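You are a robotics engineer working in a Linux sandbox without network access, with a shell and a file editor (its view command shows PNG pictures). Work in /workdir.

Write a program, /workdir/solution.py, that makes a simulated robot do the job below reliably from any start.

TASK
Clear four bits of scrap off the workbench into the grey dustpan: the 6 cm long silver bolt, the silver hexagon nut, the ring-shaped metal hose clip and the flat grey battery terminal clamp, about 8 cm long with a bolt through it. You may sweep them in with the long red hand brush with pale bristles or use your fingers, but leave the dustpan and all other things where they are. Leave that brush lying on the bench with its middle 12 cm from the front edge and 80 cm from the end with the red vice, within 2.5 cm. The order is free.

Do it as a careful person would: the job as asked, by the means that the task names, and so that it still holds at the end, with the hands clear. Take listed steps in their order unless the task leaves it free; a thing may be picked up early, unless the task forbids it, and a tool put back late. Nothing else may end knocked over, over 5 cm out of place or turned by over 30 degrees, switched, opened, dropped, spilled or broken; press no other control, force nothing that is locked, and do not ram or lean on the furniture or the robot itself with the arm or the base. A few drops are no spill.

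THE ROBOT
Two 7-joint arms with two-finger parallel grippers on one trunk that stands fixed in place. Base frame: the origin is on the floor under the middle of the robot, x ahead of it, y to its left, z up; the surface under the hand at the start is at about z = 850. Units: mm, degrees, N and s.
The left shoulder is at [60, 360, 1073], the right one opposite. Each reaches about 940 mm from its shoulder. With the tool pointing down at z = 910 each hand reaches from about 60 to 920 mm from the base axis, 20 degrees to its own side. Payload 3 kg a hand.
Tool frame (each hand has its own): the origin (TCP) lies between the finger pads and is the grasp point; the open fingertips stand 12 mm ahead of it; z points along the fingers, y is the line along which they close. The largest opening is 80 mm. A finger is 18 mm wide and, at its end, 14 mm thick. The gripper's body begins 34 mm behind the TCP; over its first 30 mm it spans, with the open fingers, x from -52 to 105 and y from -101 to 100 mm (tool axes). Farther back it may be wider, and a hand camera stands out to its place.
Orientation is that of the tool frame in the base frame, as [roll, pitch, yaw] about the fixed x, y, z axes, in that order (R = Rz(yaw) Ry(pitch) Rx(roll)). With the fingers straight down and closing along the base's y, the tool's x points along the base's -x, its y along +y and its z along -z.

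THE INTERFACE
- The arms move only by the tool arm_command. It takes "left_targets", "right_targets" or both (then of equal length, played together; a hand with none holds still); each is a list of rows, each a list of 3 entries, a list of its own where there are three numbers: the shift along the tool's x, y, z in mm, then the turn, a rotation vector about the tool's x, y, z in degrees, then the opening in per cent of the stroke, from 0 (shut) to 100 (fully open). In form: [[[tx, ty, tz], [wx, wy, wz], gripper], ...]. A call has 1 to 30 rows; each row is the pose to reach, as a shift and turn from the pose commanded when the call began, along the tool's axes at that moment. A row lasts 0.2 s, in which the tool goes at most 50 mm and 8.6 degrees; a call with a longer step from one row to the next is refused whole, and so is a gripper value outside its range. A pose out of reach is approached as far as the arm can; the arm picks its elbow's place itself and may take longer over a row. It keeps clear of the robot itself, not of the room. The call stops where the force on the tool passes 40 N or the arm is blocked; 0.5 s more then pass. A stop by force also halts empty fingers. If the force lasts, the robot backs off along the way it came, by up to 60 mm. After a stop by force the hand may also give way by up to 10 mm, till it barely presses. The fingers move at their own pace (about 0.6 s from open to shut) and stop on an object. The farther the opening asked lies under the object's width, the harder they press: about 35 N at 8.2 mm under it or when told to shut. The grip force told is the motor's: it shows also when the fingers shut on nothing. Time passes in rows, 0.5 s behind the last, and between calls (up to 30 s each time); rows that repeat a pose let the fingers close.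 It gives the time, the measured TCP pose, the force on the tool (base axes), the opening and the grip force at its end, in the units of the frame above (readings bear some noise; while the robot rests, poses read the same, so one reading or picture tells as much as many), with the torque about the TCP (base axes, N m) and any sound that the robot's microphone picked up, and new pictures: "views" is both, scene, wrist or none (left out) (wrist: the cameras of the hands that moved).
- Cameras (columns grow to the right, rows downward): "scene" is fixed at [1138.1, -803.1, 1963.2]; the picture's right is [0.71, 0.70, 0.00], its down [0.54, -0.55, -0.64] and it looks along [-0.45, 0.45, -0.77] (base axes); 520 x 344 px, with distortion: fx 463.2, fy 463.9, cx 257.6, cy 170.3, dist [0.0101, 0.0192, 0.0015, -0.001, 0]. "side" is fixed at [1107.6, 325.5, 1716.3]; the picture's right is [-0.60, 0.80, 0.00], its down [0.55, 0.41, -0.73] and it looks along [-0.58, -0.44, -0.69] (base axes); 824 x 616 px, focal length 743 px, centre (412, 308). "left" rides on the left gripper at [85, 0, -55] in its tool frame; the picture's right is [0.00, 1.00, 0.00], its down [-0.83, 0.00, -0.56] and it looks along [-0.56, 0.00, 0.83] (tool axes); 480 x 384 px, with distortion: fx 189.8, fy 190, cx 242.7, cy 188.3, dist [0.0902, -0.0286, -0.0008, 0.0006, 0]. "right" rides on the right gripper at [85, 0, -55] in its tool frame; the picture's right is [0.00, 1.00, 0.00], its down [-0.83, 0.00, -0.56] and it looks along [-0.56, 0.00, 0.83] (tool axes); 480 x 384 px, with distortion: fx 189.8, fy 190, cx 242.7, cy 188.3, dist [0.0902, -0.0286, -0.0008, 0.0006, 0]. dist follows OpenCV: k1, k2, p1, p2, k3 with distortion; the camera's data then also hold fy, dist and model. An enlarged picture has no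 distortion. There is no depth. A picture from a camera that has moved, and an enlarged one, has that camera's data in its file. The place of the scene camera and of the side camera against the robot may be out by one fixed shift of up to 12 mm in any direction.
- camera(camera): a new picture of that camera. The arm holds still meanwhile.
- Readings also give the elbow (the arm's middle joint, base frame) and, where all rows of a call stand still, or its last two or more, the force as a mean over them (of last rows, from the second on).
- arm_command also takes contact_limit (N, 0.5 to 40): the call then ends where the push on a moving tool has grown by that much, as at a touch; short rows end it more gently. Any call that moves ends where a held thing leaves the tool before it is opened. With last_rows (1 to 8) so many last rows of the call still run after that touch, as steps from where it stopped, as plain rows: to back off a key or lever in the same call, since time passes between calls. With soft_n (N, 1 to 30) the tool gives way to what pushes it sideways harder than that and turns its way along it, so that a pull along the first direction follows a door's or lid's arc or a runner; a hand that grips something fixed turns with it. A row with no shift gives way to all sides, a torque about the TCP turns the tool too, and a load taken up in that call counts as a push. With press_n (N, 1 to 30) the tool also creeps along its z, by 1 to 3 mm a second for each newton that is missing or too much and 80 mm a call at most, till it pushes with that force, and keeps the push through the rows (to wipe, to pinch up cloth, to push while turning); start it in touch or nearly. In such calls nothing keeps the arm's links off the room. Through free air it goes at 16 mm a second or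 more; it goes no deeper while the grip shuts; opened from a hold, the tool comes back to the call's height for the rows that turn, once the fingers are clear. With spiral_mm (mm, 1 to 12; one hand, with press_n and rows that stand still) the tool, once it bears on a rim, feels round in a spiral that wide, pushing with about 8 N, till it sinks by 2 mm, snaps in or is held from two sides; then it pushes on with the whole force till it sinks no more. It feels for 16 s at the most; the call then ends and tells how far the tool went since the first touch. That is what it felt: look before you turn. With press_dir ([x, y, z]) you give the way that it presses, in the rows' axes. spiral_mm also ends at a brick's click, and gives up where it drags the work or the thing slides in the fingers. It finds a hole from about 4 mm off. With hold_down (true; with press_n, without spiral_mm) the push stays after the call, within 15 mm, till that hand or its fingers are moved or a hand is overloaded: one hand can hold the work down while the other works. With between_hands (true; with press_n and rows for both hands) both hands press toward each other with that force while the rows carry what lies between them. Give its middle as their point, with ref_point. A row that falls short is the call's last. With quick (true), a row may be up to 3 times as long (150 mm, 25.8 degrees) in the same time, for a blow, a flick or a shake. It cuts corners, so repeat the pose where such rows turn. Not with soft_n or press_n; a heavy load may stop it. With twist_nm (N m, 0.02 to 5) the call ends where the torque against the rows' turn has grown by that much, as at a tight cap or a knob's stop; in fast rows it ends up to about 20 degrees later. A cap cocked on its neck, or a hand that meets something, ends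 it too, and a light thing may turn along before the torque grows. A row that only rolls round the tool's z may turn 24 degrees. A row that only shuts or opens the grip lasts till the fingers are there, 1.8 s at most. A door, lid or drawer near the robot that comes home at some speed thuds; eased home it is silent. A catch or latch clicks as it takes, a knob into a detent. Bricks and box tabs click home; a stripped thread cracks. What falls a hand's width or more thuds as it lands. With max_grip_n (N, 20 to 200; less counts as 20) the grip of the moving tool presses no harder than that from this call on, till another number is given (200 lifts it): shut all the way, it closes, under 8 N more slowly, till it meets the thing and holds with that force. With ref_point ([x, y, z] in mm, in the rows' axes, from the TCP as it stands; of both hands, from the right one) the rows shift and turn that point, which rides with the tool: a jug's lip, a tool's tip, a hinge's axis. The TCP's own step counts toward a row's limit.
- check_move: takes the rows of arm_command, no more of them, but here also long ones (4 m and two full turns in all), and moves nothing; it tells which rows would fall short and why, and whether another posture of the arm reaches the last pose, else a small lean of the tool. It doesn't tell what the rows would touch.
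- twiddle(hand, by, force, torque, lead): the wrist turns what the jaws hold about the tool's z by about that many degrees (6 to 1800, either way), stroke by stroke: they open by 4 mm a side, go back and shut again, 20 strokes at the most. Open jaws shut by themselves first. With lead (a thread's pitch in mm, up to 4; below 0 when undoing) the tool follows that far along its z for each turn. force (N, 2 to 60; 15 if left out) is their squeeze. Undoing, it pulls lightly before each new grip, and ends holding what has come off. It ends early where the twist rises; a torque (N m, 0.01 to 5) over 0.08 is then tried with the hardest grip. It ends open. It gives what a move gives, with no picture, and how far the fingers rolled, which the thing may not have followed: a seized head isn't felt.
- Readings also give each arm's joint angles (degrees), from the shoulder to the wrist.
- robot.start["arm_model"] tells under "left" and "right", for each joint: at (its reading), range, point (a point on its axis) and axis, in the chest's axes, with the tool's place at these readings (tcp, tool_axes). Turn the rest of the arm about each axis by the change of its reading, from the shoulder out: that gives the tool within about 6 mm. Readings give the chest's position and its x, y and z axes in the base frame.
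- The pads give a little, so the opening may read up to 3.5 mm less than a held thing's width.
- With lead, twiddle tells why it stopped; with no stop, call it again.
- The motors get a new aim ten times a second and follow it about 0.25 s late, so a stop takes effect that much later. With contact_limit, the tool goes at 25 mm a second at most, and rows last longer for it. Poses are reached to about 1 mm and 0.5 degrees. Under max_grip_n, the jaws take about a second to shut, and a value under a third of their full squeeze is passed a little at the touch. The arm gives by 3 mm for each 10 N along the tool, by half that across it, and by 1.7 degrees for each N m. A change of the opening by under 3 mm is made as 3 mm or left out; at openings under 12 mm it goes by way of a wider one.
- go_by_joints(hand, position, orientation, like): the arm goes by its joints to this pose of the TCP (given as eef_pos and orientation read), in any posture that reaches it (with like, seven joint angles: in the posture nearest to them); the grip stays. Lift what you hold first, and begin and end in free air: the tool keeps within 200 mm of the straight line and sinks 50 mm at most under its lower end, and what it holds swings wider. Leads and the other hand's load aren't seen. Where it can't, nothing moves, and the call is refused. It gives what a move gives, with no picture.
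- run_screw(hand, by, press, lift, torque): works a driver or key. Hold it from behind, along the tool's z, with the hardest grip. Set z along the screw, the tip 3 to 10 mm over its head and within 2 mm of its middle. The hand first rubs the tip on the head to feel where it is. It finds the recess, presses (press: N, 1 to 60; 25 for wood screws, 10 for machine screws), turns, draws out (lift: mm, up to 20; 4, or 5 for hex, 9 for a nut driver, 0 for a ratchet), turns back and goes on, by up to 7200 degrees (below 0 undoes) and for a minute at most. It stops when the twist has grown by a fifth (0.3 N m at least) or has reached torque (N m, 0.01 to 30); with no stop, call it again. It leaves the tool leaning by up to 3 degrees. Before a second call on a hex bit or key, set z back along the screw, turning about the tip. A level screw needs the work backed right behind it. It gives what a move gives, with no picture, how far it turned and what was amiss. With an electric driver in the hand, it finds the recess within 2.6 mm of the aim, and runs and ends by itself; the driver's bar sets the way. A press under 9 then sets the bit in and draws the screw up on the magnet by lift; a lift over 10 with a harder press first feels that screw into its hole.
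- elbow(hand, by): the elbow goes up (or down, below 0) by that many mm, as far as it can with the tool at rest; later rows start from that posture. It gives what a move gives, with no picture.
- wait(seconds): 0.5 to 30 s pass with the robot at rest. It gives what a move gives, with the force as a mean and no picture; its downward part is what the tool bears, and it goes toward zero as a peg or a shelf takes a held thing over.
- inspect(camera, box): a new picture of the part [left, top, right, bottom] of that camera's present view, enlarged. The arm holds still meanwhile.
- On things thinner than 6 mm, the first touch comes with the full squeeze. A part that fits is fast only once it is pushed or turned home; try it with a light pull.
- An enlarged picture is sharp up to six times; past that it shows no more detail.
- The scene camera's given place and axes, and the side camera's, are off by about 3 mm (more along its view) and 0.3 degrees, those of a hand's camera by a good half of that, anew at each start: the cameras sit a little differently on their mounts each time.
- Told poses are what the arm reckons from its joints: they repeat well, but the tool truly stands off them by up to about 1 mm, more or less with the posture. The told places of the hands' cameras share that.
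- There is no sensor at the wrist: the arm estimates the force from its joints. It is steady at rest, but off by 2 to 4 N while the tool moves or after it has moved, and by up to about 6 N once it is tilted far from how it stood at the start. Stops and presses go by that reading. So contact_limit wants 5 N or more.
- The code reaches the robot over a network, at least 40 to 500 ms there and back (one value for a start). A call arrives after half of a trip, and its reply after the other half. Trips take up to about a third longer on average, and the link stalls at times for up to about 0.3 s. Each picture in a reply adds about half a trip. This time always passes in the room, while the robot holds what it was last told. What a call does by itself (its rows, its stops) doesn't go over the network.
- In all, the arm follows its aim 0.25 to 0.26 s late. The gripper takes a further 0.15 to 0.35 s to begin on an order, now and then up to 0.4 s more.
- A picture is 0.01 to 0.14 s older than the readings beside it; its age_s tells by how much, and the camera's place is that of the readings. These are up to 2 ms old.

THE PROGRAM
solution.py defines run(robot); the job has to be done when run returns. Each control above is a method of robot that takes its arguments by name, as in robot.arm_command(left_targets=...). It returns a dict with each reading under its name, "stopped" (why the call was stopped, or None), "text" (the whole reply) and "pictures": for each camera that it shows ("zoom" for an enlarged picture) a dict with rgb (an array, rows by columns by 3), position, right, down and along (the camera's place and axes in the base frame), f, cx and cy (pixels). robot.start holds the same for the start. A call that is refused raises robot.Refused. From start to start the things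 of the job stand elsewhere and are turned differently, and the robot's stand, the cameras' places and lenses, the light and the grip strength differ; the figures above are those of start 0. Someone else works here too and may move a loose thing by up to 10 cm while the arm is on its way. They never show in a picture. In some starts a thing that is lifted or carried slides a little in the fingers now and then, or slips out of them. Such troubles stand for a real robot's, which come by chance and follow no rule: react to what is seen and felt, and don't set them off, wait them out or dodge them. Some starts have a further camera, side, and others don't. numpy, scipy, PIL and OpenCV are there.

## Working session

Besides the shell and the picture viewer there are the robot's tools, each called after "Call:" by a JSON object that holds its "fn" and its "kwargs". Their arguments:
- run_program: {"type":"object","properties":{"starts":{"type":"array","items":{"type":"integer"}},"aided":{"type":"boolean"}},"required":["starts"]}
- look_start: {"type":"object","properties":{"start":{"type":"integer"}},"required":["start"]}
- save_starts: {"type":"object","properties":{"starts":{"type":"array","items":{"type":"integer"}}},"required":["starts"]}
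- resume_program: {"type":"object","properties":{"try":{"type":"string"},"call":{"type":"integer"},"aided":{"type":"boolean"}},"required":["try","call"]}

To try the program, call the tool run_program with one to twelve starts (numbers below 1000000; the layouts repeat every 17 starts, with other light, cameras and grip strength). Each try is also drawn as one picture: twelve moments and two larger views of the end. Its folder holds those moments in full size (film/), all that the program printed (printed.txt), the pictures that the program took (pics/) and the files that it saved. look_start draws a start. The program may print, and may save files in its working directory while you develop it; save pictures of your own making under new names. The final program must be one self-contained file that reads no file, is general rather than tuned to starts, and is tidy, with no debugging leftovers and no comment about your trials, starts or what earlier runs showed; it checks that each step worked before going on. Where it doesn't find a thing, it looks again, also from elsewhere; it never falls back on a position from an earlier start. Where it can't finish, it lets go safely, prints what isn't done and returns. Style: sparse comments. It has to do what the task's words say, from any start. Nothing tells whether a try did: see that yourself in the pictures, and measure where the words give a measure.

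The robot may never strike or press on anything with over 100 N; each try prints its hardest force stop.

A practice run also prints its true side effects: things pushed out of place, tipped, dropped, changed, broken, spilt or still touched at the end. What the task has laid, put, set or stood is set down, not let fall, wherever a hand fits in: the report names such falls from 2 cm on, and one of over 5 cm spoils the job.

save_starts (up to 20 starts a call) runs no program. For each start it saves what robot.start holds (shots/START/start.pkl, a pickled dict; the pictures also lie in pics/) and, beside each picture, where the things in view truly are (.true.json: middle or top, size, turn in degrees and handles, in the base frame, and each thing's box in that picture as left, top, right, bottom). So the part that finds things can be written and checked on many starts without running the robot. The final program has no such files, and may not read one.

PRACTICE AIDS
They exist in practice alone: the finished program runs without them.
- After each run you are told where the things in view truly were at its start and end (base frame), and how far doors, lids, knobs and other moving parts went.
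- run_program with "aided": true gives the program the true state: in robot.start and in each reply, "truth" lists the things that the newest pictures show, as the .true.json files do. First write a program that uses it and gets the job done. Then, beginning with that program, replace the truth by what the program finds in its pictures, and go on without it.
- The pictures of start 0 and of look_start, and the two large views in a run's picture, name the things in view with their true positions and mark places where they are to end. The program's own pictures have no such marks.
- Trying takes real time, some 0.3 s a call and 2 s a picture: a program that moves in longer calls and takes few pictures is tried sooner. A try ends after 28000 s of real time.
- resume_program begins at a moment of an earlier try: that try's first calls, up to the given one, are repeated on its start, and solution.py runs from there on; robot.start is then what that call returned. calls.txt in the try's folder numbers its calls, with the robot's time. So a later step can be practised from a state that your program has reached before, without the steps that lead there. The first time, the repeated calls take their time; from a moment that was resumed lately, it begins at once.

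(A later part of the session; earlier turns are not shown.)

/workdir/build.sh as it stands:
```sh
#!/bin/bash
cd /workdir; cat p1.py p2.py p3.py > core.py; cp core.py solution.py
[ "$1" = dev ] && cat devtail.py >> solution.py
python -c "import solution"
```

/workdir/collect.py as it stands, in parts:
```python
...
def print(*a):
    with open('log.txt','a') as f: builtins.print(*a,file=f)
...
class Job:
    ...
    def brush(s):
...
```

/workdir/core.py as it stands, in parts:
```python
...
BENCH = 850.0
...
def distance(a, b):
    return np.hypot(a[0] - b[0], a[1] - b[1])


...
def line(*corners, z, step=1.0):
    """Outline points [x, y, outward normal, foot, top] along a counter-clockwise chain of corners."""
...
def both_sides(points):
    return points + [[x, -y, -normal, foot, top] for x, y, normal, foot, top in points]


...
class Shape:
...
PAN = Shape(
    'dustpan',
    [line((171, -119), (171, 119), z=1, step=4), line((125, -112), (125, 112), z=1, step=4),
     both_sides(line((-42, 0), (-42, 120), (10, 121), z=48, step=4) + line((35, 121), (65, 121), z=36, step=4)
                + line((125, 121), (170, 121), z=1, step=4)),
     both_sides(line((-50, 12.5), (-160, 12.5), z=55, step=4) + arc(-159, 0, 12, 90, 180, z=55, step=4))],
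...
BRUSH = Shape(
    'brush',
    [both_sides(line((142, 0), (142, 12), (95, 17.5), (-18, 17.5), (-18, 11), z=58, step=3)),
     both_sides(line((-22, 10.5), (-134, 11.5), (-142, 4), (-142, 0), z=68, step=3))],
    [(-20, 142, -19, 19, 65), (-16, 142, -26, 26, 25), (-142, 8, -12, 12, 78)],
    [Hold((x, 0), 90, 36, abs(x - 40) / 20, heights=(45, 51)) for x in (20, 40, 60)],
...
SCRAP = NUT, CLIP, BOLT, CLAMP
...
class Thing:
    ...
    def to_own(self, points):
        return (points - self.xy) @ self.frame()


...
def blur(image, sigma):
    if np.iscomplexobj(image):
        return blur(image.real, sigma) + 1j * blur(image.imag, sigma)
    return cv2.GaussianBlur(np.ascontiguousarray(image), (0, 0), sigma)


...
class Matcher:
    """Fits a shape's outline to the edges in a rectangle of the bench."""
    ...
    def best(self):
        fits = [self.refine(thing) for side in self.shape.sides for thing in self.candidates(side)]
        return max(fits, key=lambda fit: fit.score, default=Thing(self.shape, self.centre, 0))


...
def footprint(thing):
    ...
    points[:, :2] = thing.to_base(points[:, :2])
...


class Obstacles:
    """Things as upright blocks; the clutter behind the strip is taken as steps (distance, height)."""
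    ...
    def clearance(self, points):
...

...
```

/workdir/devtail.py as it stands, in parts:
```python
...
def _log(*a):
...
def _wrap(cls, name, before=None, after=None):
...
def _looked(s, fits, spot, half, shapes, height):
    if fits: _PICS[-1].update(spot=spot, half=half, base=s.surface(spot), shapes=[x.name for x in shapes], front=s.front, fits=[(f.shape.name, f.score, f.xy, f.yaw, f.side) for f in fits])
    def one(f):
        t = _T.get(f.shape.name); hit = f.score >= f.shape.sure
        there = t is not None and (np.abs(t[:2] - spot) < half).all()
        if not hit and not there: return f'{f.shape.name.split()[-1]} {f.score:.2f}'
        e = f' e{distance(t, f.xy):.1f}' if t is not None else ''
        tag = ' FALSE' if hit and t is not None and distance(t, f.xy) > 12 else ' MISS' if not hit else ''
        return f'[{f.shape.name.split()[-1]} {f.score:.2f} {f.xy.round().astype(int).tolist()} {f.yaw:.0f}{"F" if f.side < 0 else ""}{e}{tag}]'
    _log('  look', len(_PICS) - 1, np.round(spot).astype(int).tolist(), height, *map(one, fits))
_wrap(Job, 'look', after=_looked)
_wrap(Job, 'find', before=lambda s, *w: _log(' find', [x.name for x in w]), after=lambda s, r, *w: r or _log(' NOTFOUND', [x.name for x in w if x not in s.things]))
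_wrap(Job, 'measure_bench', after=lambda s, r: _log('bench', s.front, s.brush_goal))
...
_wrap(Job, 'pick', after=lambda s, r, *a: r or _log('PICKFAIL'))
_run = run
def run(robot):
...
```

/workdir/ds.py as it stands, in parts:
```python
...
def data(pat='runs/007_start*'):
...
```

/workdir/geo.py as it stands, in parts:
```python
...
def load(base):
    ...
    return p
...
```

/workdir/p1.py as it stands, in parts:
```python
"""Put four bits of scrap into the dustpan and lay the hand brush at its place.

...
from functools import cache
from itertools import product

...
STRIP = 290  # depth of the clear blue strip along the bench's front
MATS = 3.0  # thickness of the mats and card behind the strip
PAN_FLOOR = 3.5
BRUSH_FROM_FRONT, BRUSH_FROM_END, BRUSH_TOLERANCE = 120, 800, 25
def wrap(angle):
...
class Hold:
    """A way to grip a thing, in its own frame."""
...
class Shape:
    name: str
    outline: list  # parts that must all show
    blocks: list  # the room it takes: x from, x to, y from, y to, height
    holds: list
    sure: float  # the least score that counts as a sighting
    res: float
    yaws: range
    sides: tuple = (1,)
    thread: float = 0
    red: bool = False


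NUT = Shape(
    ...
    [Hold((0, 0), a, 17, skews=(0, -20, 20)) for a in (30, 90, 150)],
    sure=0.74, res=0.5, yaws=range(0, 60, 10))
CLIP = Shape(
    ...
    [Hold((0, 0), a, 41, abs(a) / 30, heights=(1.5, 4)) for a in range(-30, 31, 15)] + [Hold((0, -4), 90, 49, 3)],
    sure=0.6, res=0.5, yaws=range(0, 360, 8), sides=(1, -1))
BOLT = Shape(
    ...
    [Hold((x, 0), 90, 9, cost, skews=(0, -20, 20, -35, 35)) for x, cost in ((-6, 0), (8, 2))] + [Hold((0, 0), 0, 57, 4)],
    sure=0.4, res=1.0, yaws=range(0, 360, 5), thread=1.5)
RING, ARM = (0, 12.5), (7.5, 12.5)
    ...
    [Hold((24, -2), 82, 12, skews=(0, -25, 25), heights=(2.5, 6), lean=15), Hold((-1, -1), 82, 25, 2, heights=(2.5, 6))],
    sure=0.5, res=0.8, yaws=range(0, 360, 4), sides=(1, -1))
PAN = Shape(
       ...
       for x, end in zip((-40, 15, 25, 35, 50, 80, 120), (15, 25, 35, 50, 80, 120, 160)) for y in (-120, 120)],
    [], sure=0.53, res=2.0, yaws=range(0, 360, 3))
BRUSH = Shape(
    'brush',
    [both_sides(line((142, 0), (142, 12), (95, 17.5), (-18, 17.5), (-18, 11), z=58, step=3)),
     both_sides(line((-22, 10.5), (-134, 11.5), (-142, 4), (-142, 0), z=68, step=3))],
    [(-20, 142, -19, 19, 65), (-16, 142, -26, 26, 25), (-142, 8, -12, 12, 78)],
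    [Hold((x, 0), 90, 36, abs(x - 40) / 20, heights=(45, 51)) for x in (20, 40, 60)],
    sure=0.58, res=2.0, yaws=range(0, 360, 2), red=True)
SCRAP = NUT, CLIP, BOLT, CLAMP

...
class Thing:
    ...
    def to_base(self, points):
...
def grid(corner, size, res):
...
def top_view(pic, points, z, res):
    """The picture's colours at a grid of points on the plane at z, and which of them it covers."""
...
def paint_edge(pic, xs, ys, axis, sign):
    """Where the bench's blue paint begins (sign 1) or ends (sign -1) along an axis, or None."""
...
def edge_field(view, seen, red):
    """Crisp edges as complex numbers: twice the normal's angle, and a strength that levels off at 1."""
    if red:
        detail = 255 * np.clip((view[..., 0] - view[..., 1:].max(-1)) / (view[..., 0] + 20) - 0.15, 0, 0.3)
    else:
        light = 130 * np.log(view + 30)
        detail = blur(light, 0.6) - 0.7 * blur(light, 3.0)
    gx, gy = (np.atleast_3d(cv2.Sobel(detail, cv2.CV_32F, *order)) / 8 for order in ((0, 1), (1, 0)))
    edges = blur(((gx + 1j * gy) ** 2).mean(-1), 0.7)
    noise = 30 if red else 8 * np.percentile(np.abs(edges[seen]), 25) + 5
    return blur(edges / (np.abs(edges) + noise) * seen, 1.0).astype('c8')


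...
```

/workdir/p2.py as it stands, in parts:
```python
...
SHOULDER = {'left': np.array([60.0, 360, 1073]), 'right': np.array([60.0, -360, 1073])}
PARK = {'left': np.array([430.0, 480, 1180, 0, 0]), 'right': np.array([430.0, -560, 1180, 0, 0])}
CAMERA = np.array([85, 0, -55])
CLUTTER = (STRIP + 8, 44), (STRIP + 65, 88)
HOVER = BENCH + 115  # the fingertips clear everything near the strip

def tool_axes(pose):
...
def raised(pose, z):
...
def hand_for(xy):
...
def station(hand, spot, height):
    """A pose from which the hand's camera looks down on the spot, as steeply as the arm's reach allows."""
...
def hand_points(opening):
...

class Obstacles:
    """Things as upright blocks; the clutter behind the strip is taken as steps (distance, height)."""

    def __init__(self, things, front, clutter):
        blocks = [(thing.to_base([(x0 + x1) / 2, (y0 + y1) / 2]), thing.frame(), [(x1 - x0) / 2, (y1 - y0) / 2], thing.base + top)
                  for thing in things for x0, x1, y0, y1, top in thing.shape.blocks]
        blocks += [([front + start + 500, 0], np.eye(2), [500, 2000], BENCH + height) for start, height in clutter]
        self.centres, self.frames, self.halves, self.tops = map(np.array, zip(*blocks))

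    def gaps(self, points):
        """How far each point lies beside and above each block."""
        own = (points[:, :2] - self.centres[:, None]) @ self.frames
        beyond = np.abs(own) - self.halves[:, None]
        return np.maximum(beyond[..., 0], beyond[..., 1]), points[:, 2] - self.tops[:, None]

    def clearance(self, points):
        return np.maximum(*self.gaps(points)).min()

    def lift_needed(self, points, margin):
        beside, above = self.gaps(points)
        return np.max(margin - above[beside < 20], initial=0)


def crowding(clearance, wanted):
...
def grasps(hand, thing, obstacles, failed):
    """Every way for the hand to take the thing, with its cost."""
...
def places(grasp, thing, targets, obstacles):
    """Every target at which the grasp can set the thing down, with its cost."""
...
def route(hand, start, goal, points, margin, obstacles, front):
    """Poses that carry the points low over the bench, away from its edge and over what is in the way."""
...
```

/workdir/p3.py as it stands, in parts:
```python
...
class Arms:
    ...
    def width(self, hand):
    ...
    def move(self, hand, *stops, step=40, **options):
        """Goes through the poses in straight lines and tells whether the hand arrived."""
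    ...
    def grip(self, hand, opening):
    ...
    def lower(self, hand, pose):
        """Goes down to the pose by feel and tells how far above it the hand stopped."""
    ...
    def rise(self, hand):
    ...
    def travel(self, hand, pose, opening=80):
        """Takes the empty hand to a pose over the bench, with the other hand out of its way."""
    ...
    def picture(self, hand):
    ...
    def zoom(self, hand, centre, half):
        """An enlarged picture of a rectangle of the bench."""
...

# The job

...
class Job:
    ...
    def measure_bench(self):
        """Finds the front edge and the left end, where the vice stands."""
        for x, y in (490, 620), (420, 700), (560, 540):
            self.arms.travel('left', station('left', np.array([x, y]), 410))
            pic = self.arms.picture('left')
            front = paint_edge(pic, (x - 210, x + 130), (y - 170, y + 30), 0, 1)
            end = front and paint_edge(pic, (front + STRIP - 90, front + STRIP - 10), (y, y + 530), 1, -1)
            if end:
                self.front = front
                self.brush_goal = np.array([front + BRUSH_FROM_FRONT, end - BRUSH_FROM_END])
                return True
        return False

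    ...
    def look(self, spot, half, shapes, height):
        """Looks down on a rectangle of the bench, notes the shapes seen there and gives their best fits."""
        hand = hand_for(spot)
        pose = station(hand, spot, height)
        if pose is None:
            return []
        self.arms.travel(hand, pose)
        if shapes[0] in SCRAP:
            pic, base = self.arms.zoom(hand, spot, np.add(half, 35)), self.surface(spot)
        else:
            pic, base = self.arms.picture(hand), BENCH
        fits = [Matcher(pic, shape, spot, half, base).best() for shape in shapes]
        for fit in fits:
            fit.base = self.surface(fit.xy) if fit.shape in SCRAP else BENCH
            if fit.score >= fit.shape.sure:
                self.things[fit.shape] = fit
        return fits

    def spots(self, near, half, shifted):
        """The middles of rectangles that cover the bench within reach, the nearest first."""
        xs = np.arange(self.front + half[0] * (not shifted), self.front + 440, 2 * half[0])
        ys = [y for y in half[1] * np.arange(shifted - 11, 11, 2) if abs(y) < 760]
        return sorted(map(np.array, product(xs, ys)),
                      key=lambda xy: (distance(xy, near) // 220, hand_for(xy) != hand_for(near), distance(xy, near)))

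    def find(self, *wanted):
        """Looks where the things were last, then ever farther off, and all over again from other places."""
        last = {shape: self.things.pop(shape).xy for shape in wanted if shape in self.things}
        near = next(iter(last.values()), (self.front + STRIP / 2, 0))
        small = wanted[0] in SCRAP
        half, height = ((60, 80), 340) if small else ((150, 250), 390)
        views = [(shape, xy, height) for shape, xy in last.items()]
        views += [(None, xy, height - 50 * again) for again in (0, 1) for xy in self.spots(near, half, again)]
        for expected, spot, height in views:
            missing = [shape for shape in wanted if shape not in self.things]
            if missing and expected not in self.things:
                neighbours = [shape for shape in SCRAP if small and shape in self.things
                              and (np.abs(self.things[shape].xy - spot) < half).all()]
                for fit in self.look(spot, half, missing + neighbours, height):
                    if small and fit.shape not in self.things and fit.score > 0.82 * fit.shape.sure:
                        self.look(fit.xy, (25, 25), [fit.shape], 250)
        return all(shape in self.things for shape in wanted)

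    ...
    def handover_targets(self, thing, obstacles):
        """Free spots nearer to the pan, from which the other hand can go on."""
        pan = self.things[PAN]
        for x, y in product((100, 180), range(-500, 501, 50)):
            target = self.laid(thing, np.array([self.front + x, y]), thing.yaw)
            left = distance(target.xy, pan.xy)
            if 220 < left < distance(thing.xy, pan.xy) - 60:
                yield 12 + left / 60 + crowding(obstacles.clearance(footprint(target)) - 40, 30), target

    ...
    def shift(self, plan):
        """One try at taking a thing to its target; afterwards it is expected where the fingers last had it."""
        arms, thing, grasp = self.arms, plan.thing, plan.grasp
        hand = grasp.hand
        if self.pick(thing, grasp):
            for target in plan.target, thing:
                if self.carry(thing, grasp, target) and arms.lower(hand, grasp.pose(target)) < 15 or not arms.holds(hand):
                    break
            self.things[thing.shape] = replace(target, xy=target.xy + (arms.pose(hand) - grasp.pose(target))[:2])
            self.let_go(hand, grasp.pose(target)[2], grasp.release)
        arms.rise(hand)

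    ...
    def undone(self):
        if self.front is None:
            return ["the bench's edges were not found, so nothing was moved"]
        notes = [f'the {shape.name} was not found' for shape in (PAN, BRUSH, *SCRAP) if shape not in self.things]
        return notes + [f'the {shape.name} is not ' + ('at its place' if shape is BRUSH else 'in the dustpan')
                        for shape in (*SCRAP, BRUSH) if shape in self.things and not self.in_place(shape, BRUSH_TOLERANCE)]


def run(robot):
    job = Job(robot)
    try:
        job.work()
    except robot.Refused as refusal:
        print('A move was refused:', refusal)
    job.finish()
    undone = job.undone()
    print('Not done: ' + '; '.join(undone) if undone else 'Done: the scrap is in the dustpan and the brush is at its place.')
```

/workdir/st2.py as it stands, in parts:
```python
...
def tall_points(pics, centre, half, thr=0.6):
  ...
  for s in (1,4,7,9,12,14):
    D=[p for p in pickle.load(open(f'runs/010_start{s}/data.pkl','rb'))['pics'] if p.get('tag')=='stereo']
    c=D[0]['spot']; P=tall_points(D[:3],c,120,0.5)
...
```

View /workdir/pics/show.png

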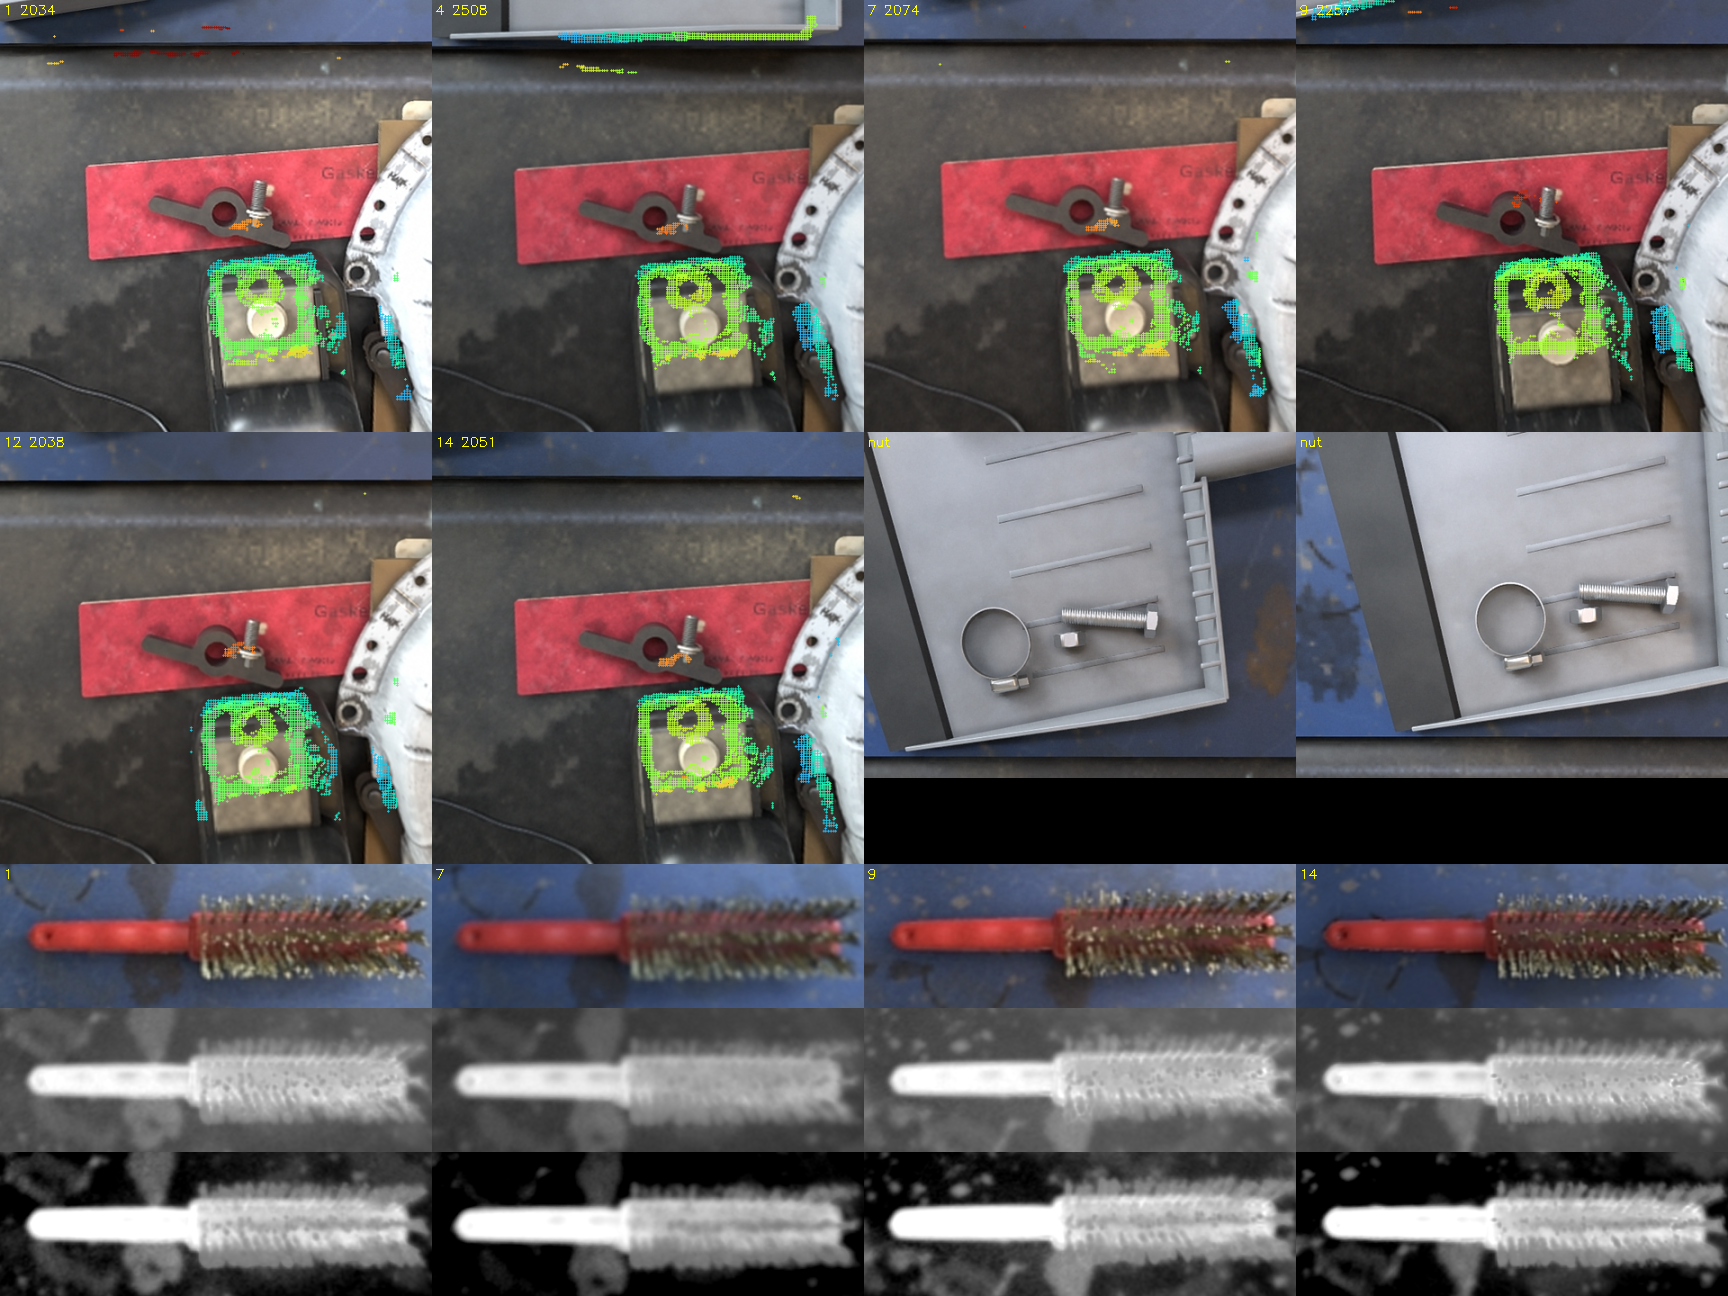

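```bash
cd /workdir && cat > ob.py <<'E'
import pickle,numpy as np,cv2,time,sys,glob
import core
from core import *
from multiprocessing import Pool
BACK = Shape('brush',
    [both_sides(line((142, 0), (142, 12), (95, 17.5), (-20, 17.5), (-20, 11), z=10, step=3)),
     both_sides(line((-24, 10.5), (-134, 11.5), (-142, 4), (-142, 0), z=12, step=3))],
    [], [], sure=0.58, res=2.0, yaws=range(0, 360, 2), red=True)
def mk(lo,hi,noise):
    def edge_field(view, seen, red):
        detail = 255 * np.clip((view[..., 0] - view[..., 1:].max(-1)) / (view[..., 0] + 20), lo, hi)
        gx, gy = (np.atleast_3d(cv2.Sobel(detail, cv2.CV_32F, *order)) / 8 for order in ((0, 1), (1, 0)))
        edges = blur(((gx + 1j * gy) ** 2).mean(-1), 0.7)
        return blur(edges / (np.abs(edges) + noise) * seen, 1.0).astype('c8')
    return edge_field
items=[]
for d in glob.glob('runs/010_*')+['runs/009_start2','runs/009_start0','runs/009_start8']:
    for p in pickle.load(open(d+'/data.pkl','rb'))['pics']:
        if 'brush' in p.get('shapes',[]):
            t=p['truth']['brush']; there=(np.abs(t[:2]-p['spot'])<p['half']).all()
            items.append((p,'none' if not there else 'back' if t[2]<840 else 'up'))
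def one(a):
    i,par=a; p,k=items[i]; core.edge_field=mk(*par); t=p['truth']['brush']
    r=[]
    for s in (BRUSH,BACK):
        f=Matcher(p,s,p['spot'],p['half'],BENCH).best(); r+=[f.score,distance(f.xy,t)]
    return k,r
for par in [(0.15,0.45,30),(0.0,0.45,30),(-0.1,0.4,30),(-0.2,0.4,60)]:
    with Pool(8) as P: R=P.map(one,[(i,par) for i in range(len(items))])
    print(par)
    for k in ('up','back','none'):
        a=np.array([r for kk,r in R if kk==k]); print('  ',k,len(a),'UP',np.percentile(a[:,0],[0,10,50,100]).round(2),'err',np.percentile(a[:,1],[50,100]).round(),'BACK',np.percentile(a[:,2],[0,10,50,100]).round(2),'err',np.percentile(a[:,3],[50,90,100]).round(),'diff',np.percentile(a[:,0]-a[:,2],[0,100]).round(2))
E
nproc; time OMP_NUM_THREADS=1 python ob.py
```

```text
2
(0.15, 0.45, 30)
   up 24 UP [0.8  0.82 0.83 0.84] err [2. 4.] BACK [0.53 0.57 0.65 0.72] err [22. 31. 48.] diff [0.12 0.27]
   back 45 UP [0.34 0.36 0.44 0.54] err [ 5. 37.] BACK [0.44 0.5  0.6  0.71] err [2. 4. 6.] diff [-0.23 -0.09]
   none 46 UP [0.02 0.03 0.14 0.22] err [519. 953.] BACK [0.02 0.02 0.1  0.25] err [ 504.  907. 1089.] diff [-0.09  0.13]
(0.0, 0.45, 30)
   up 24 UP [0.82 0.84 0.86 0.88] err [2. 4.] BACK [0.52 0.59 0.67 0.73] err [23. 35. 49.] diff [0.15 0.3 ]
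   back 45 UP [0.53 0.56 0.61 0.67] err [12. 36.] BACK [0.62 0.66 0.72 0.78] err [2. 5. 6.] diff [-0.19 -0.04]
   none 46 UP [0.05 0.18 0.23 0.37] err [ 577. 1152.] BACK [0.05 0.06 0.21 0.34] err [472. 657. 794.] diff [-0.03  0.31]
(-0.1, 0.4, 30)
   up 24 UP [0.8  0.83 0.85 0.88] err [2. 4.] BACK [0.53 0.56 0.62 0.71] err [24. 42. 63.] diff [0.17 0.28]
   back 45 UP [0.55 0.59 0.63 0.69] err [13. 35.] BACK [0.62 0.64 0.72 0.79] err [2. 4. 5.] diff [-0.16  0.01]
   none 46 UP [0.28 0.3  0.36 0.43] err [ 463. 1152.] BACK [0.26 0.28 0.34 0.46] err [431. 771. 933.] diff [-0.08  0.15]
(-0.2, 0.4, 60)
   up 24 UP [0.76 0.79 0.82 0.85] err [2. 4.] BACK [0.5  0.52 0.57 0.66] err [24. 43. 63.] diff [0.14 0.29]
   back 45 UP [0.51 0.55 0.59 0.67] err [13. 36.] BACK [0.57 0.6  0.67 0.75] err [1. 3. 5.] diff [-0.14  0.02]
   none 46 UP [0.31 0.33 0.37 0.45] err [ 511. 1152.] BACK [0.3  0.31 0.36 0.45] err [455. 771. 934.] diff [-0.06  0.06]
real	8m2.121s
user	15m49.631s
sys	0m3.677s
```

```bash
cd /workdir && cat > inpan.py <<'E'
import pickle,glob,sys,numpy as np
from core import *
S={s.name:s for s in SCRAP}
res={}
for d in sum([glob.glob(f'runs/{r}_*') for r in sys.argv[1:]],[]):
    for p in pickle.load(open(d+'/data.pkl','rb'))['pics']:
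        T=p['truth']
        if 'dustpan' not in T: continue
        pan=Thing(PAN,T['dustpan'][:2],T['dustpan'][3])
        for n,sc,xy,yaw,side in p.get('fits',[]):
            if n not in S: continue
            x,y=pan.to_own(xy)
            if not(-40<x<120 and abs(y)<115): continue
            true=distance(xy,T[n])<10
            others=[Thing(S[m],T[m][:2],T[m][3]) for m in S if m!=n and m in T]
            alone=Obstacles(others,0,()).clearance(footprint(Thing(S[n],xy,yaw,side=side)))>0
            res.setdefault((n,'true' if true else 'false alone' if alone else 'false overlap'),[]).append(round(sc,2))
for k in sorted(res): v=sorted(res[k]); print(k,len(v),v[:8] if k[1]=='true' else v[-8:])
E
python inpan.py 009 | sed 's/np.float64//g'
```

```text
('battery terminal clamp', 'false alone') 9 [(0.25), (0.33), (0.33), (0.35), (0.35), (0.35), (0.35), (0.37)]
('battery terminal clamp', 'false overlap') 5 [(0.34), (0.35), (0.39), (0.39), (0.4)]
('battery terminal clamp', 'true') 26 [(0.55), (0.59), (0.6), (0.61), (0.61), (0.62), (0.65), (0.66)]
('bolt', 'false alone') 2 [(0.09), (0.1)]
('bolt', 'false overlap') 5 [(0.11), (0.13), (0.13), (0.16), (0.16)]
('bolt', 'true') 29 [(0.3), (0.31), (0.31), (0.31), (0.31), (0.31), (0.31), (0.31)]
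('hose clip', 'false overlap') 4 [(0.36), (0.37), (0.37), (0.37)]
('hose clip', 'true') 30 [(0.56), (0.57), (0.63), (0.63), (0.64), (0.67), (0.67), (0.68)]
('nut', 'false alone') 5 [(0.35), (0.35), (0.35), (0.36), (0.38)]
('nut', 'false overlap') 11 [(0.47), (0.47), (0.49), (0.5), (0.53), (0.53), (0.54), (0.54)]
('nut', 'true') 29 [(0.39), (0.41), (0.42), (0.42), (0.43), (0.44), (0.44), (0.44)]
```

```bash
cd /workdir && mkdir -p old && cp p1.py p2.py p3.py old/ && python - <<'E'
import re
def sub(path, *pairs):
    s = open(path).read()
    for a, b in pairs:
        assert s.count(a) == 1, (path, a, s.count(a))
        s = s.replace(a, b)
    open(path, 'w').write(s)

sub('p1.py',
('from itertools import product', 'from itertools import combinations, product'),
('''    sure: float  # the least score that counts as a sighting
''', '''    sure: tuple  # the least score that counts as a sighting, on the bench and on the pan's grey
'''),
('''    red: bool = False
''', '''    red: bool = False
    toppled: 'Shape' = None
'''),
('sure=0.74,', 'sure=(0.74, 0.66),'),
('sure=0.6,', 'sure=(0.6, 0.48),'),
('sure=0.4,', 'sure=(0.4, 0.23),'),
('sure=0.5,', 'sure=(0.5, 0.45),'),
('sure=0.53,', 'sure=(0.53, 0.53),'),
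('''BRUSH = Shape(
    'brush',
    [both_sides(line((142, 0), (142, 12), (95, 17.5), (-18, 17.5), (-18, 11), z=58, step=3)),
     both_sides(line((-22, 10.5), (-134, 11.5), (-142, 4), (-142, 0), z=68, step=3))],
    [(-20, 142, -19, 19, 65), (-16, 142, -26, 26, 25), (-142, 8, -12, 12, 78)],
    [Hold((x, 0), 90, 36, abs(x - 40) / 20, heights=(45, 51)) for x in (20, 40, 60)],
    sure=0.58, res=2.0, yaws=range(0, 360, 2), red=True)
''', '''HEAD = (142, 0), (142, 12), (95, 17.5), (-19, 17.5), (-19, 11)
HANDLE = (-23, 10.5), (-134, 11.5), (-142, 4), (-142, 0)
BRUSH = Shape(
    'brush',
    [both_sides(line(*HEAD, z=58, step=3)), both_sides(line(*HANDLE, z=68, step=3))],
    [(-20, 142, -19, 19, 65), (-16, 142, -26, 26, 25), (-142, 8, -12, 12, 78)],
    [Hold((x, 0), 90, 36, abs(x - 40) / 20, heights=(37, 45, 51)) for x in (30, 40, 60)],
    sure=(0.52, 0.52), res=2.0, yaws=range(0, 360, 2), red=True)
BRUSH.toppled = replace(
    BRUSH,
    outline=[both_sides(line(*HEAD, z=10, step=3)), both_sides(line(*HANDLE, z=12, step=3))],
    blocks=[(-20, 142, -26, 26, 72), (-142, -20, -12, 12, 26)],
    holds=[Hold((x, 0), 90, 36, abs(x - 40) / 20, heights=(34, 42)) for x in (20, 40, 60)])
'''),
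('(view[..., 0] + 20) - 0.15, 0, 0.3)', '(view[..., 0] + 20), 0, 0.45)'),
('''def edge_field(''', '''def tall_points(pics, centre, half, res=1.5):
    """Points on whatever stands well above the bench, from the heights at which the pictures agree."""
    eye, levels = pics[0]['position'], BENCH + np.arange(0, 100, 3)
    rays = (grid(centre - half, [int(2 * half / res)] * 2, res) - eye[:2]) / (eye[2] - BENCH)
    agreement = []
    for z in levels:
        details = []
        for pic in pics:
            view, seen = top_view(pic, eye[:2] + rays * (eye[2] - z), z, res)
            detail = np.log(view + 20) - blur(np.log(view + 20), 2)
            details.append(detail * (seen / np.sqrt(blur((detail ** 2).sum(-1), 2) + 1e-3))[..., None])
        agreement.append(np.min([blur((a * b).sum(-1), 2) for a, b in combinations(details, 2)], 0))
    z = levels[np.argmax(agreement, 0)]
    patches, _ = ndimage.label(ndimage.binary_erosion((np.max(agreement, 0) > 0.58) & (z > BENCH + 22)))
    large = (patches > 0) & (np.bincount(patches.ravel())[patches] > 40)
    return np.dstack([eye[:2] + rays * (eye[2] - z[..., None]), z])[large]


def edge_field('''),
)

sub('p2.py',
('''CLUTTER = (STRIP + 8, 44), (STRIP + 65, 88)
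''', '''CLUTTER = (STRIP + 8, 44), (STRIP + 65, 88)  # unmeasured things behind the strip: from how far back, how tall
'''),
('''class Obstacles:
    """Things as upright blocks; the clutter behind the strip is taken as steps (distance, height)."""

    def __init__(self, things, front, clutter):
        blocks = [(thing.to_base([(x0 + x1) / 2, (y0 + y1) / 2]), thing.frame(), [(x1 - x0) / 2, (y1 - y0) / 2], thing.base + top)
                  for thing in things for x0, x1, y0, y1, top in thing.shape.blocks]
        blocks += [([front + start + 500, 0], np.eye(2), [500, 2000], BENCH + height) for start, height in clutter]
        self.centres, self.frames, self.halves, self.tops = map(np.array, zip(*blocks))
''', '''def columns(points, size=7):
    """Blocks that stand on a grid and reach up to the points."""
    tops = {tuple(point[:2] // size * size): point[2] - BENCH for point in points[points[:, 2].argsort()]}
    return [(x, x + size, y, y + size, top) for (x, y), top in tops.items()]


class Obstacles:
    """The blocks of things, and further ones in the base frame."""

    def __init__(self, things, clutter):
        groups = [(thing.xy, thing.frame(), thing.base, thing.shape.blocks) for thing in things]
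        self.centres, self.frames, self.halves, self.tops = map(np.array, zip(*[
            (xy + frame @ [x0 + x1, y0 + y1] / 2, frame, [(x1 - x0) / 2, (y1 - y0) / 2], base + top)
            for xy, frame, base, blocks in groups + [(0, np.eye(2), BENCH, clutter)]
            for x0, x1, y0, y1, top in blocks]))
'''),
)
E
cat > p3_job.txt <<'E'
# The job

@dataclass
class Plan:
    cost: float
    shape: Shape
    thing: Thing
    grasp: Grasp
    target: Thing
    obstacles: Obstacles


class Job:
    def __init__(self, robot):
        self.arms = Arms(robot)
        self.front = self.brush_goal = None
        self.things = {}  # where each shape was last seen or held
        self.missing = {PAN, BRUSH, *SCRAP}
        self.failed = []  # poses at which a grasp did not work

    def measure_bench(self):
        """Finds the front edge and the left end, where the vice stands."""
        for x, y in (490, 620), (420, 700), (560, 540):
            self.arms.travel('left', station('left', np.array([x, y]), 410))
            pic = self.arms.picture('left')
            front = paint_edge(pic, (x - 210, x + 130), (y - 170, y + 30), 0, 1)
            end = front and paint_edge(pic, (front + STRIP - 90, front + STRIP - 10), (y, y + 530), 1, -1)
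            if end:
                self.front = front
                self.brush_goal = np.array([front + BRUSH_FROM_FRONT, end - BRUSH_FROM_END])
                return True
        return False

    def over_pan(self, points, xs=(-40, 150), half_width=120):
        if PAN not in self.things:
            return False
        x, y = self.things[PAN].to_own(points).T
        return bool(np.all((xs[0] < x) & (x < xs[1]) & (np.abs(y) < half_width)))

    def behind_strip(self, xy):
        return xy[0] > self.front + STRIP + 10

    def surface(self, shape, xy):
        if shape not in SCRAP:
            return BENCH
        return BENCH + (PAN_FLOOR if self.over_pan(xy) else MATS * self.behind_strip(xy))

    def in_place(self, shape, tolerance=10):
        if shape in self.missing:
            return False
        thing = self.things[shape]
        if shape is BRUSH:
            return distance(thing.xy, self.brush_goal) < tolerance
        return self.over_pan(thing.xy, (-32, 102), 100) and self.over_pan(footprint(thing)[:, :2], (-60, 118), 140)

    def look(self, spot, half, shapes, height):
        """Looks down on a rectangle of the bench, notes the shapes seen there and gives their best fits."""
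        hand = hand_for(spot)
        pose = station(hand, spot, height)
        if pose is None:
            return []
        self.arms.travel(hand, pose)
        pic = self.arms.zoom(hand, spot, np.add(half, 35)) if shapes[0] in SCRAP else self.arms.picture(hand)
        fits = []
        for shape in shapes:
            fit = max((Matcher(pic, posture, spot, half, self.surface(shape, spot)).best()
                       for posture in (shape, shape.toppled) if posture), key=lambda fit: fit.score)
            fit.base = self.surface(shape, fit.xy)
            fit.score /= shape.sure[self.over_pan(fit.xy)]
            if fit.score >= 1:
                self.things[shape] = fit
                self.missing.discard(shape)
            fits.append(fit)
        return fits

    def spots(self, near, half, shifted):
        """The middles of rectangles that cover the bench within reach, the nearest first."""
        xs = np.arange(self.front + half[0] * (not shifted), self.front + 440, 2 * half[0])
        ys = [y for y in half[1] * np.arange(shifted - 11, 11, 2) if abs(y) < 760]
        return sorted(map(np.array, product(xs, ys)),
                      key=lambda xy: (distance(xy, near) // 220, hand_for(xy) != hand_for(near), distance(xy, near)))

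    def find(self, *wanted):
        """Looks where the things were last, then ever farther off, and all over again from other places."""
        self.missing.update(wanted)
        last = {shape: self.things[shape].xy for shape in wanted if shape in self.things}
        near = next(iter(last.values()), (self.front + STRIP / 2, 0))
        small = wanted[0] in SCRAP
        half, height = ((60, 80), 340) if small else ((150, 250), 390)
        views = [([shape], xy, height) for shape, xy in last.items()]
        views += [(wanted, xy, height - 50 * again) for again in (0, 1) for xy in self.spots(near, half, again)]
        for expected, spot, height in views:
            if self.missing.intersection(expected):
                shapes = [shape for shape in wanted if shape in self.missing]
                shapes += [shape for shape in SCRAP if small and shape not in self.missing
                           and (np.abs(self.things[shape].xy - spot) < half).all()]
                for fit in self.look(spot, half, shapes, height):
                    if small and fit.shape in self.missing and fit.score > 0.82:
                        self.look(fit.xy, (25, 25), [fit.shape], 250)
        return self.missing.isdisjoint(wanted)

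    def clutter(self, xy, measure):
        """Blocks for the things behind the strip; round a spot among them they are measured from three pictures."""
        if xy[0] < self.front + STRIP - 30:
            return [(self.front + back, 2000, -2000, 2000, top) for back, top in CLUTTER]
        blocks = [(self.front + back, 2000, *ys, top)
                  for back, top in CLUTTER for ys in ((-2000, xy[1] - 115), (xy[1] + 115, 2000))]
        hand = hand_for(xy)
        pose = station(hand, xy, 300)
        if measure and pose is not None:
            pics = []
            for aside in (0, 0), (-50, 30), (-50, -30):
                self.arms.travel(hand, pose + [*aside, 0, 0, 0])
                pics.append(self.arms.zoom(hand, xy, (150, 150)))
            blocks += [block for block in columns(tall_points(pics, xy, 150)) if self.behind_strip(block)]
        return blocks

    def laid(self, thing, xy, yaw):
        return replace(thing, xy=xy, yaw=yaw, base=self.surface(thing.shape, xy))

    def brush_targets(self, brush, obstacles):
        for yaw, off in product((-90, 90), (0, -15, 15, -30, 30)):
            target = self.laid(brush, self.brush_goal, yaw + off)
            room = obstacles.clearance(footprint(target))
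            yield abs(off) / 10 + abs(wrap(target.yaw - brush.yaw)) / 30 + crowding(room, 20), target

    def pan_targets(self, thing, obstacles):
        pan = self.things[PAN]
        for x, y, yaw in product((10, 30, 48, 64, 80), range(-80, 81, 16), range(0, 360, 15)):
            target = self.laid(thing, pan.to_base([x, y]), pan.yaw + yaw)
            points = footprint(target)
            if self.over_pan(points[:, :2], (-25, 104), 97):
                # Filling the pan from its sides leaves room for the rest.
                aside = np.abs(pan.to_own(points[:, :2])[:, 1]).min()
                yield 4 - aside / 15 + crowding(obstacles.clearance(points) - 4, 12), target

    def handover_targets(self, thing, obstacles):
        """Free spots nearer to the pan, from which the other hand can go on."""
        pan = self.things[PAN]
        for x, y in product((100, 180), range(-500, 501, 50)):
            target = self.laid(thing, np.array([self.front + x, y]), thing.yaw)
            left = distance(target.xy, pan.xy)
            if 220 < left < distance(thing.xy, pan.xy) - 60:
                yield 12 + left / 60 + crowding(obstacles.clearance(footprint(target)) - 40, 30), target

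    def plan(self, shape, clutter):
        """The cheapest way to take a thing to its place, or on the way there."""
        thing = self.things[shape]
        obstacles = Obstacles([other for other in self.things.values() if other is not thing], clutter)
        targets = list((self.brush_targets if shape is BRUSH else self.pan_targets)(thing, obstacles))
        plans = []
        for hand in SHOULDER:
            if shape in SCRAP and hand != hand_for(self.things[PAN].xy):
                spare = list(self.handover_targets(thing, obstacles))
            else:
                spare = []
            for cost, grasp in sorted(grasps(hand, thing, obstacles, self.failed), key=lambda way: way[0])[:3]:
                cost += distance(SHOULDER[hand], thing.xy) / 200
                plans += [Plan(cost + more, shape, thing, grasp, target, obstacles)
                          for more, target in places(grasp, thing, targets + spare, obstacles)]
        return min(plans, key=lambda plan: plan.cost, default=None)

    def pick(self, thing, grasp):
        arms, hand = self.arms, grasp.hand
        pose = grasp.pose(thing, grasp.skew)
        if arms.travel(hand, raised(pose, HOVER), grasp.opening) and arms.lower(hand, pose) < 4:
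            arms.grip(hand, 0)
            if abs(arms.width(hand) - grasp.hold.width) < 5:
                return True
            arms.grip(hand, grasp.opening)
        self.failed.append(pose)
        return False

    def carry(self, plan, target):
        """Takes the held thing to the target and stands it there; tells whether that worked."""
        arms, grasp, hand = self.arms, plan.grasp, plan.grasp.hand
        start, goal, now = grasp.pose(plan.thing), grasp.pose(target), arms.pose(hand)
        load = (footprint(plan.thing) - start[:3]) @ tool_axes(start)
        margin = 8 if plan.shape is BRUSH else 10 + np.hypot(*load[:, :2].T).max() / 5
        points = np.vstack([load, hand_points(grasp.hold.width)])
        poses = route(hand, np.r_[now[:2], start[2], now[3:]], goal, points, margin, plan.obstacles, self.front)
        if not (arms.move(hand, raised(poses[0], now[2]), step=10) and arms.move(hand, *poses[1:], step=35)):
            return False
        if arms.lower(hand, goal) > 3 and arms.holds(hand):
            # What has slid in the fingers touches early and may have been dragged askew.
            arms.move(hand, arms.pose(hand) + [0, 0, 8, 0, 0], step=4)
            return arms.lower(hand, goal) < 15
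        return True

    def shift(self, plan):
        """One try at taking a thing to its target; afterwards it is expected where the fingers last had it."""
        arms, grasp, hand = self.arms, plan.grasp, plan.grasp.hand
        if self.pick(plan.thing, grasp):
            for target in plan.target, plan.thing:
                if self.carry(plan, target) or not arms.holds(hand):
                    break
            pose = grasp.pose(target)
            self.things[plan.shape] = replace(target, xy=target.xy + (arms.pose(hand) - pose)[:2])
            self.let_go(hand, pose[2], grasp.release)
        arms.rise(hand)

    def let_go(self, hand, z, opening):
        arms = self.arms
        if arms.holds(hand):
            if arms.pose(hand)[2] > z + 15:
                arms.lower(hand, np.r_[arms.pose(hand)[:2], z, arms.pose(hand)[3:]])
            arms.grip(hand, opening)

    def to_do(self, shape):
        return self.missing.isdisjoint((shape, PAN)) and not self.in_place(shape)

    def step(self):
        """Moves the thing that is easiest to get at; tells whether there was any to move."""
        plans = [self.plan(shape, self.clutter(self.things[shape].xy, measure=False))
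                 for shape in (*SCRAP, BRUSH) if self.to_do(shape)]
        # The brush comes last unless it is in the way.
        first = min(filter(None, plans), key=lambda plan: plan.cost + 20 * (plan.shape is BRUSH), default=None)
        if first is None:
            return False
        shape, clutter = first.shape, self.clutter(first.thing.xy, measure=True)
        if self.find(shape) and self.to_do(shape) and distance(self.things[shape].xy, first.thing.xy) < 20:
            plan = self.plan(shape, clutter)
            if plan:
                self.shift(plan)
                if shape is not BRUSH:
                    self.find(PAN)
                self.find(shape)
        return True

    def survey(self):
        self.find(PAN, BRUSH)
        self.find(*SCRAP)

    def work(self):
        if not self.measure_bench():
            return
        self.survey()
        for _ in range(30):
            if not self.step():
                self.survey()
                if not self.step():
                    return

    def finish(self):
        for hand in PARK:
            self.let_go(hand, BENCH + 13, 80)
        self.arms.travel('left', PARK['left'])

    def undone(self):
        if self.front is None:
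            return ["the bench's edges were not found, so nothing was moved"]
        notes = [f'the {shape.name} was not found' for shape in (PAN, BRUSH, *SCRAP) if shape in self.missing]
        return notes + [f'the {shape.name} is not ' + ('at its place' if shape is BRUSH else 'in the dustpan')
                        for shape in (*SCRAP, BRUSH)
                        if shape not in self.missing and not self.in_place(shape, BRUSH_TOLERANCE)]


def run(robot):
    job = Job(robot)
    try:
        job.work()
    except robot.Refused as refusal:
        print('A move was refused:', refusal)
    job.finish()
    undone = job.undone()
    if undone:
        print('Not done:', '; '.join(undone))
    else:
        print('Done: the scrap is in the dustpan and the brush is at its place.')
E
python - <<'E'
s=open('/workdir/p3.py').read()
open('/workdir/p3.py','w').write(s[:s.index('# The job')]+open('/workdir/p3_job.txt').read())
s=open('/workdir/devtail.py').read()
s=s.replace("base=s.surface(spot)","base=s.surface(shapes[0], spot)").replace("hit = f.score >= f.shape.sure","hit = f.score >= 1").replace("if x not in s.things]","if x in s.missing]")
s=s.replace("""{"F" if f.side < 0 else ""}""","""{"F" if f.side < 0 or f.shape is BRUSH.toppled else ""}""")
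s=s.replace("_run = run","""_wrap(Job, 'clutter', after=lambda s, r, xy, measure: measure and len(r) > 2 and (_log('  relief', len(r)), _PICS[-1].update(relief=r, at=xy)))
_run = run""")
open('/workdir/devtail.py','w').write(s)
E
rm p3_job.txt; cat > exp2.py <<'E'
_work = Job.work
def work(self):
    a = self.arms
    self.measure_bench()
    self.find(PAN, BRUSH)
    b = self.things[BRUSH]; hand = hand_for(b.xy)
    sgn = np.sign((self.front + 150 - b.xy[0]) * b.frame()[0, 1])
    s, e = b.to_base([40, -45 * sgn]), b.to_base([40, -8 * sgn])
    a.travel(hand, np.r_[s, HOVER, 90, 0], 0)
    a.lower(hand, np.r_[s, 914, 90, 0]); a.lower(hand, np.r_[e, 914, 90, 0]); a.rise(hand)
    _work(self)
Job.work = work
E
./build.sh dev && cat exp2.py >> solution.py && python -c "import solution"
```

```text
(no output)
```

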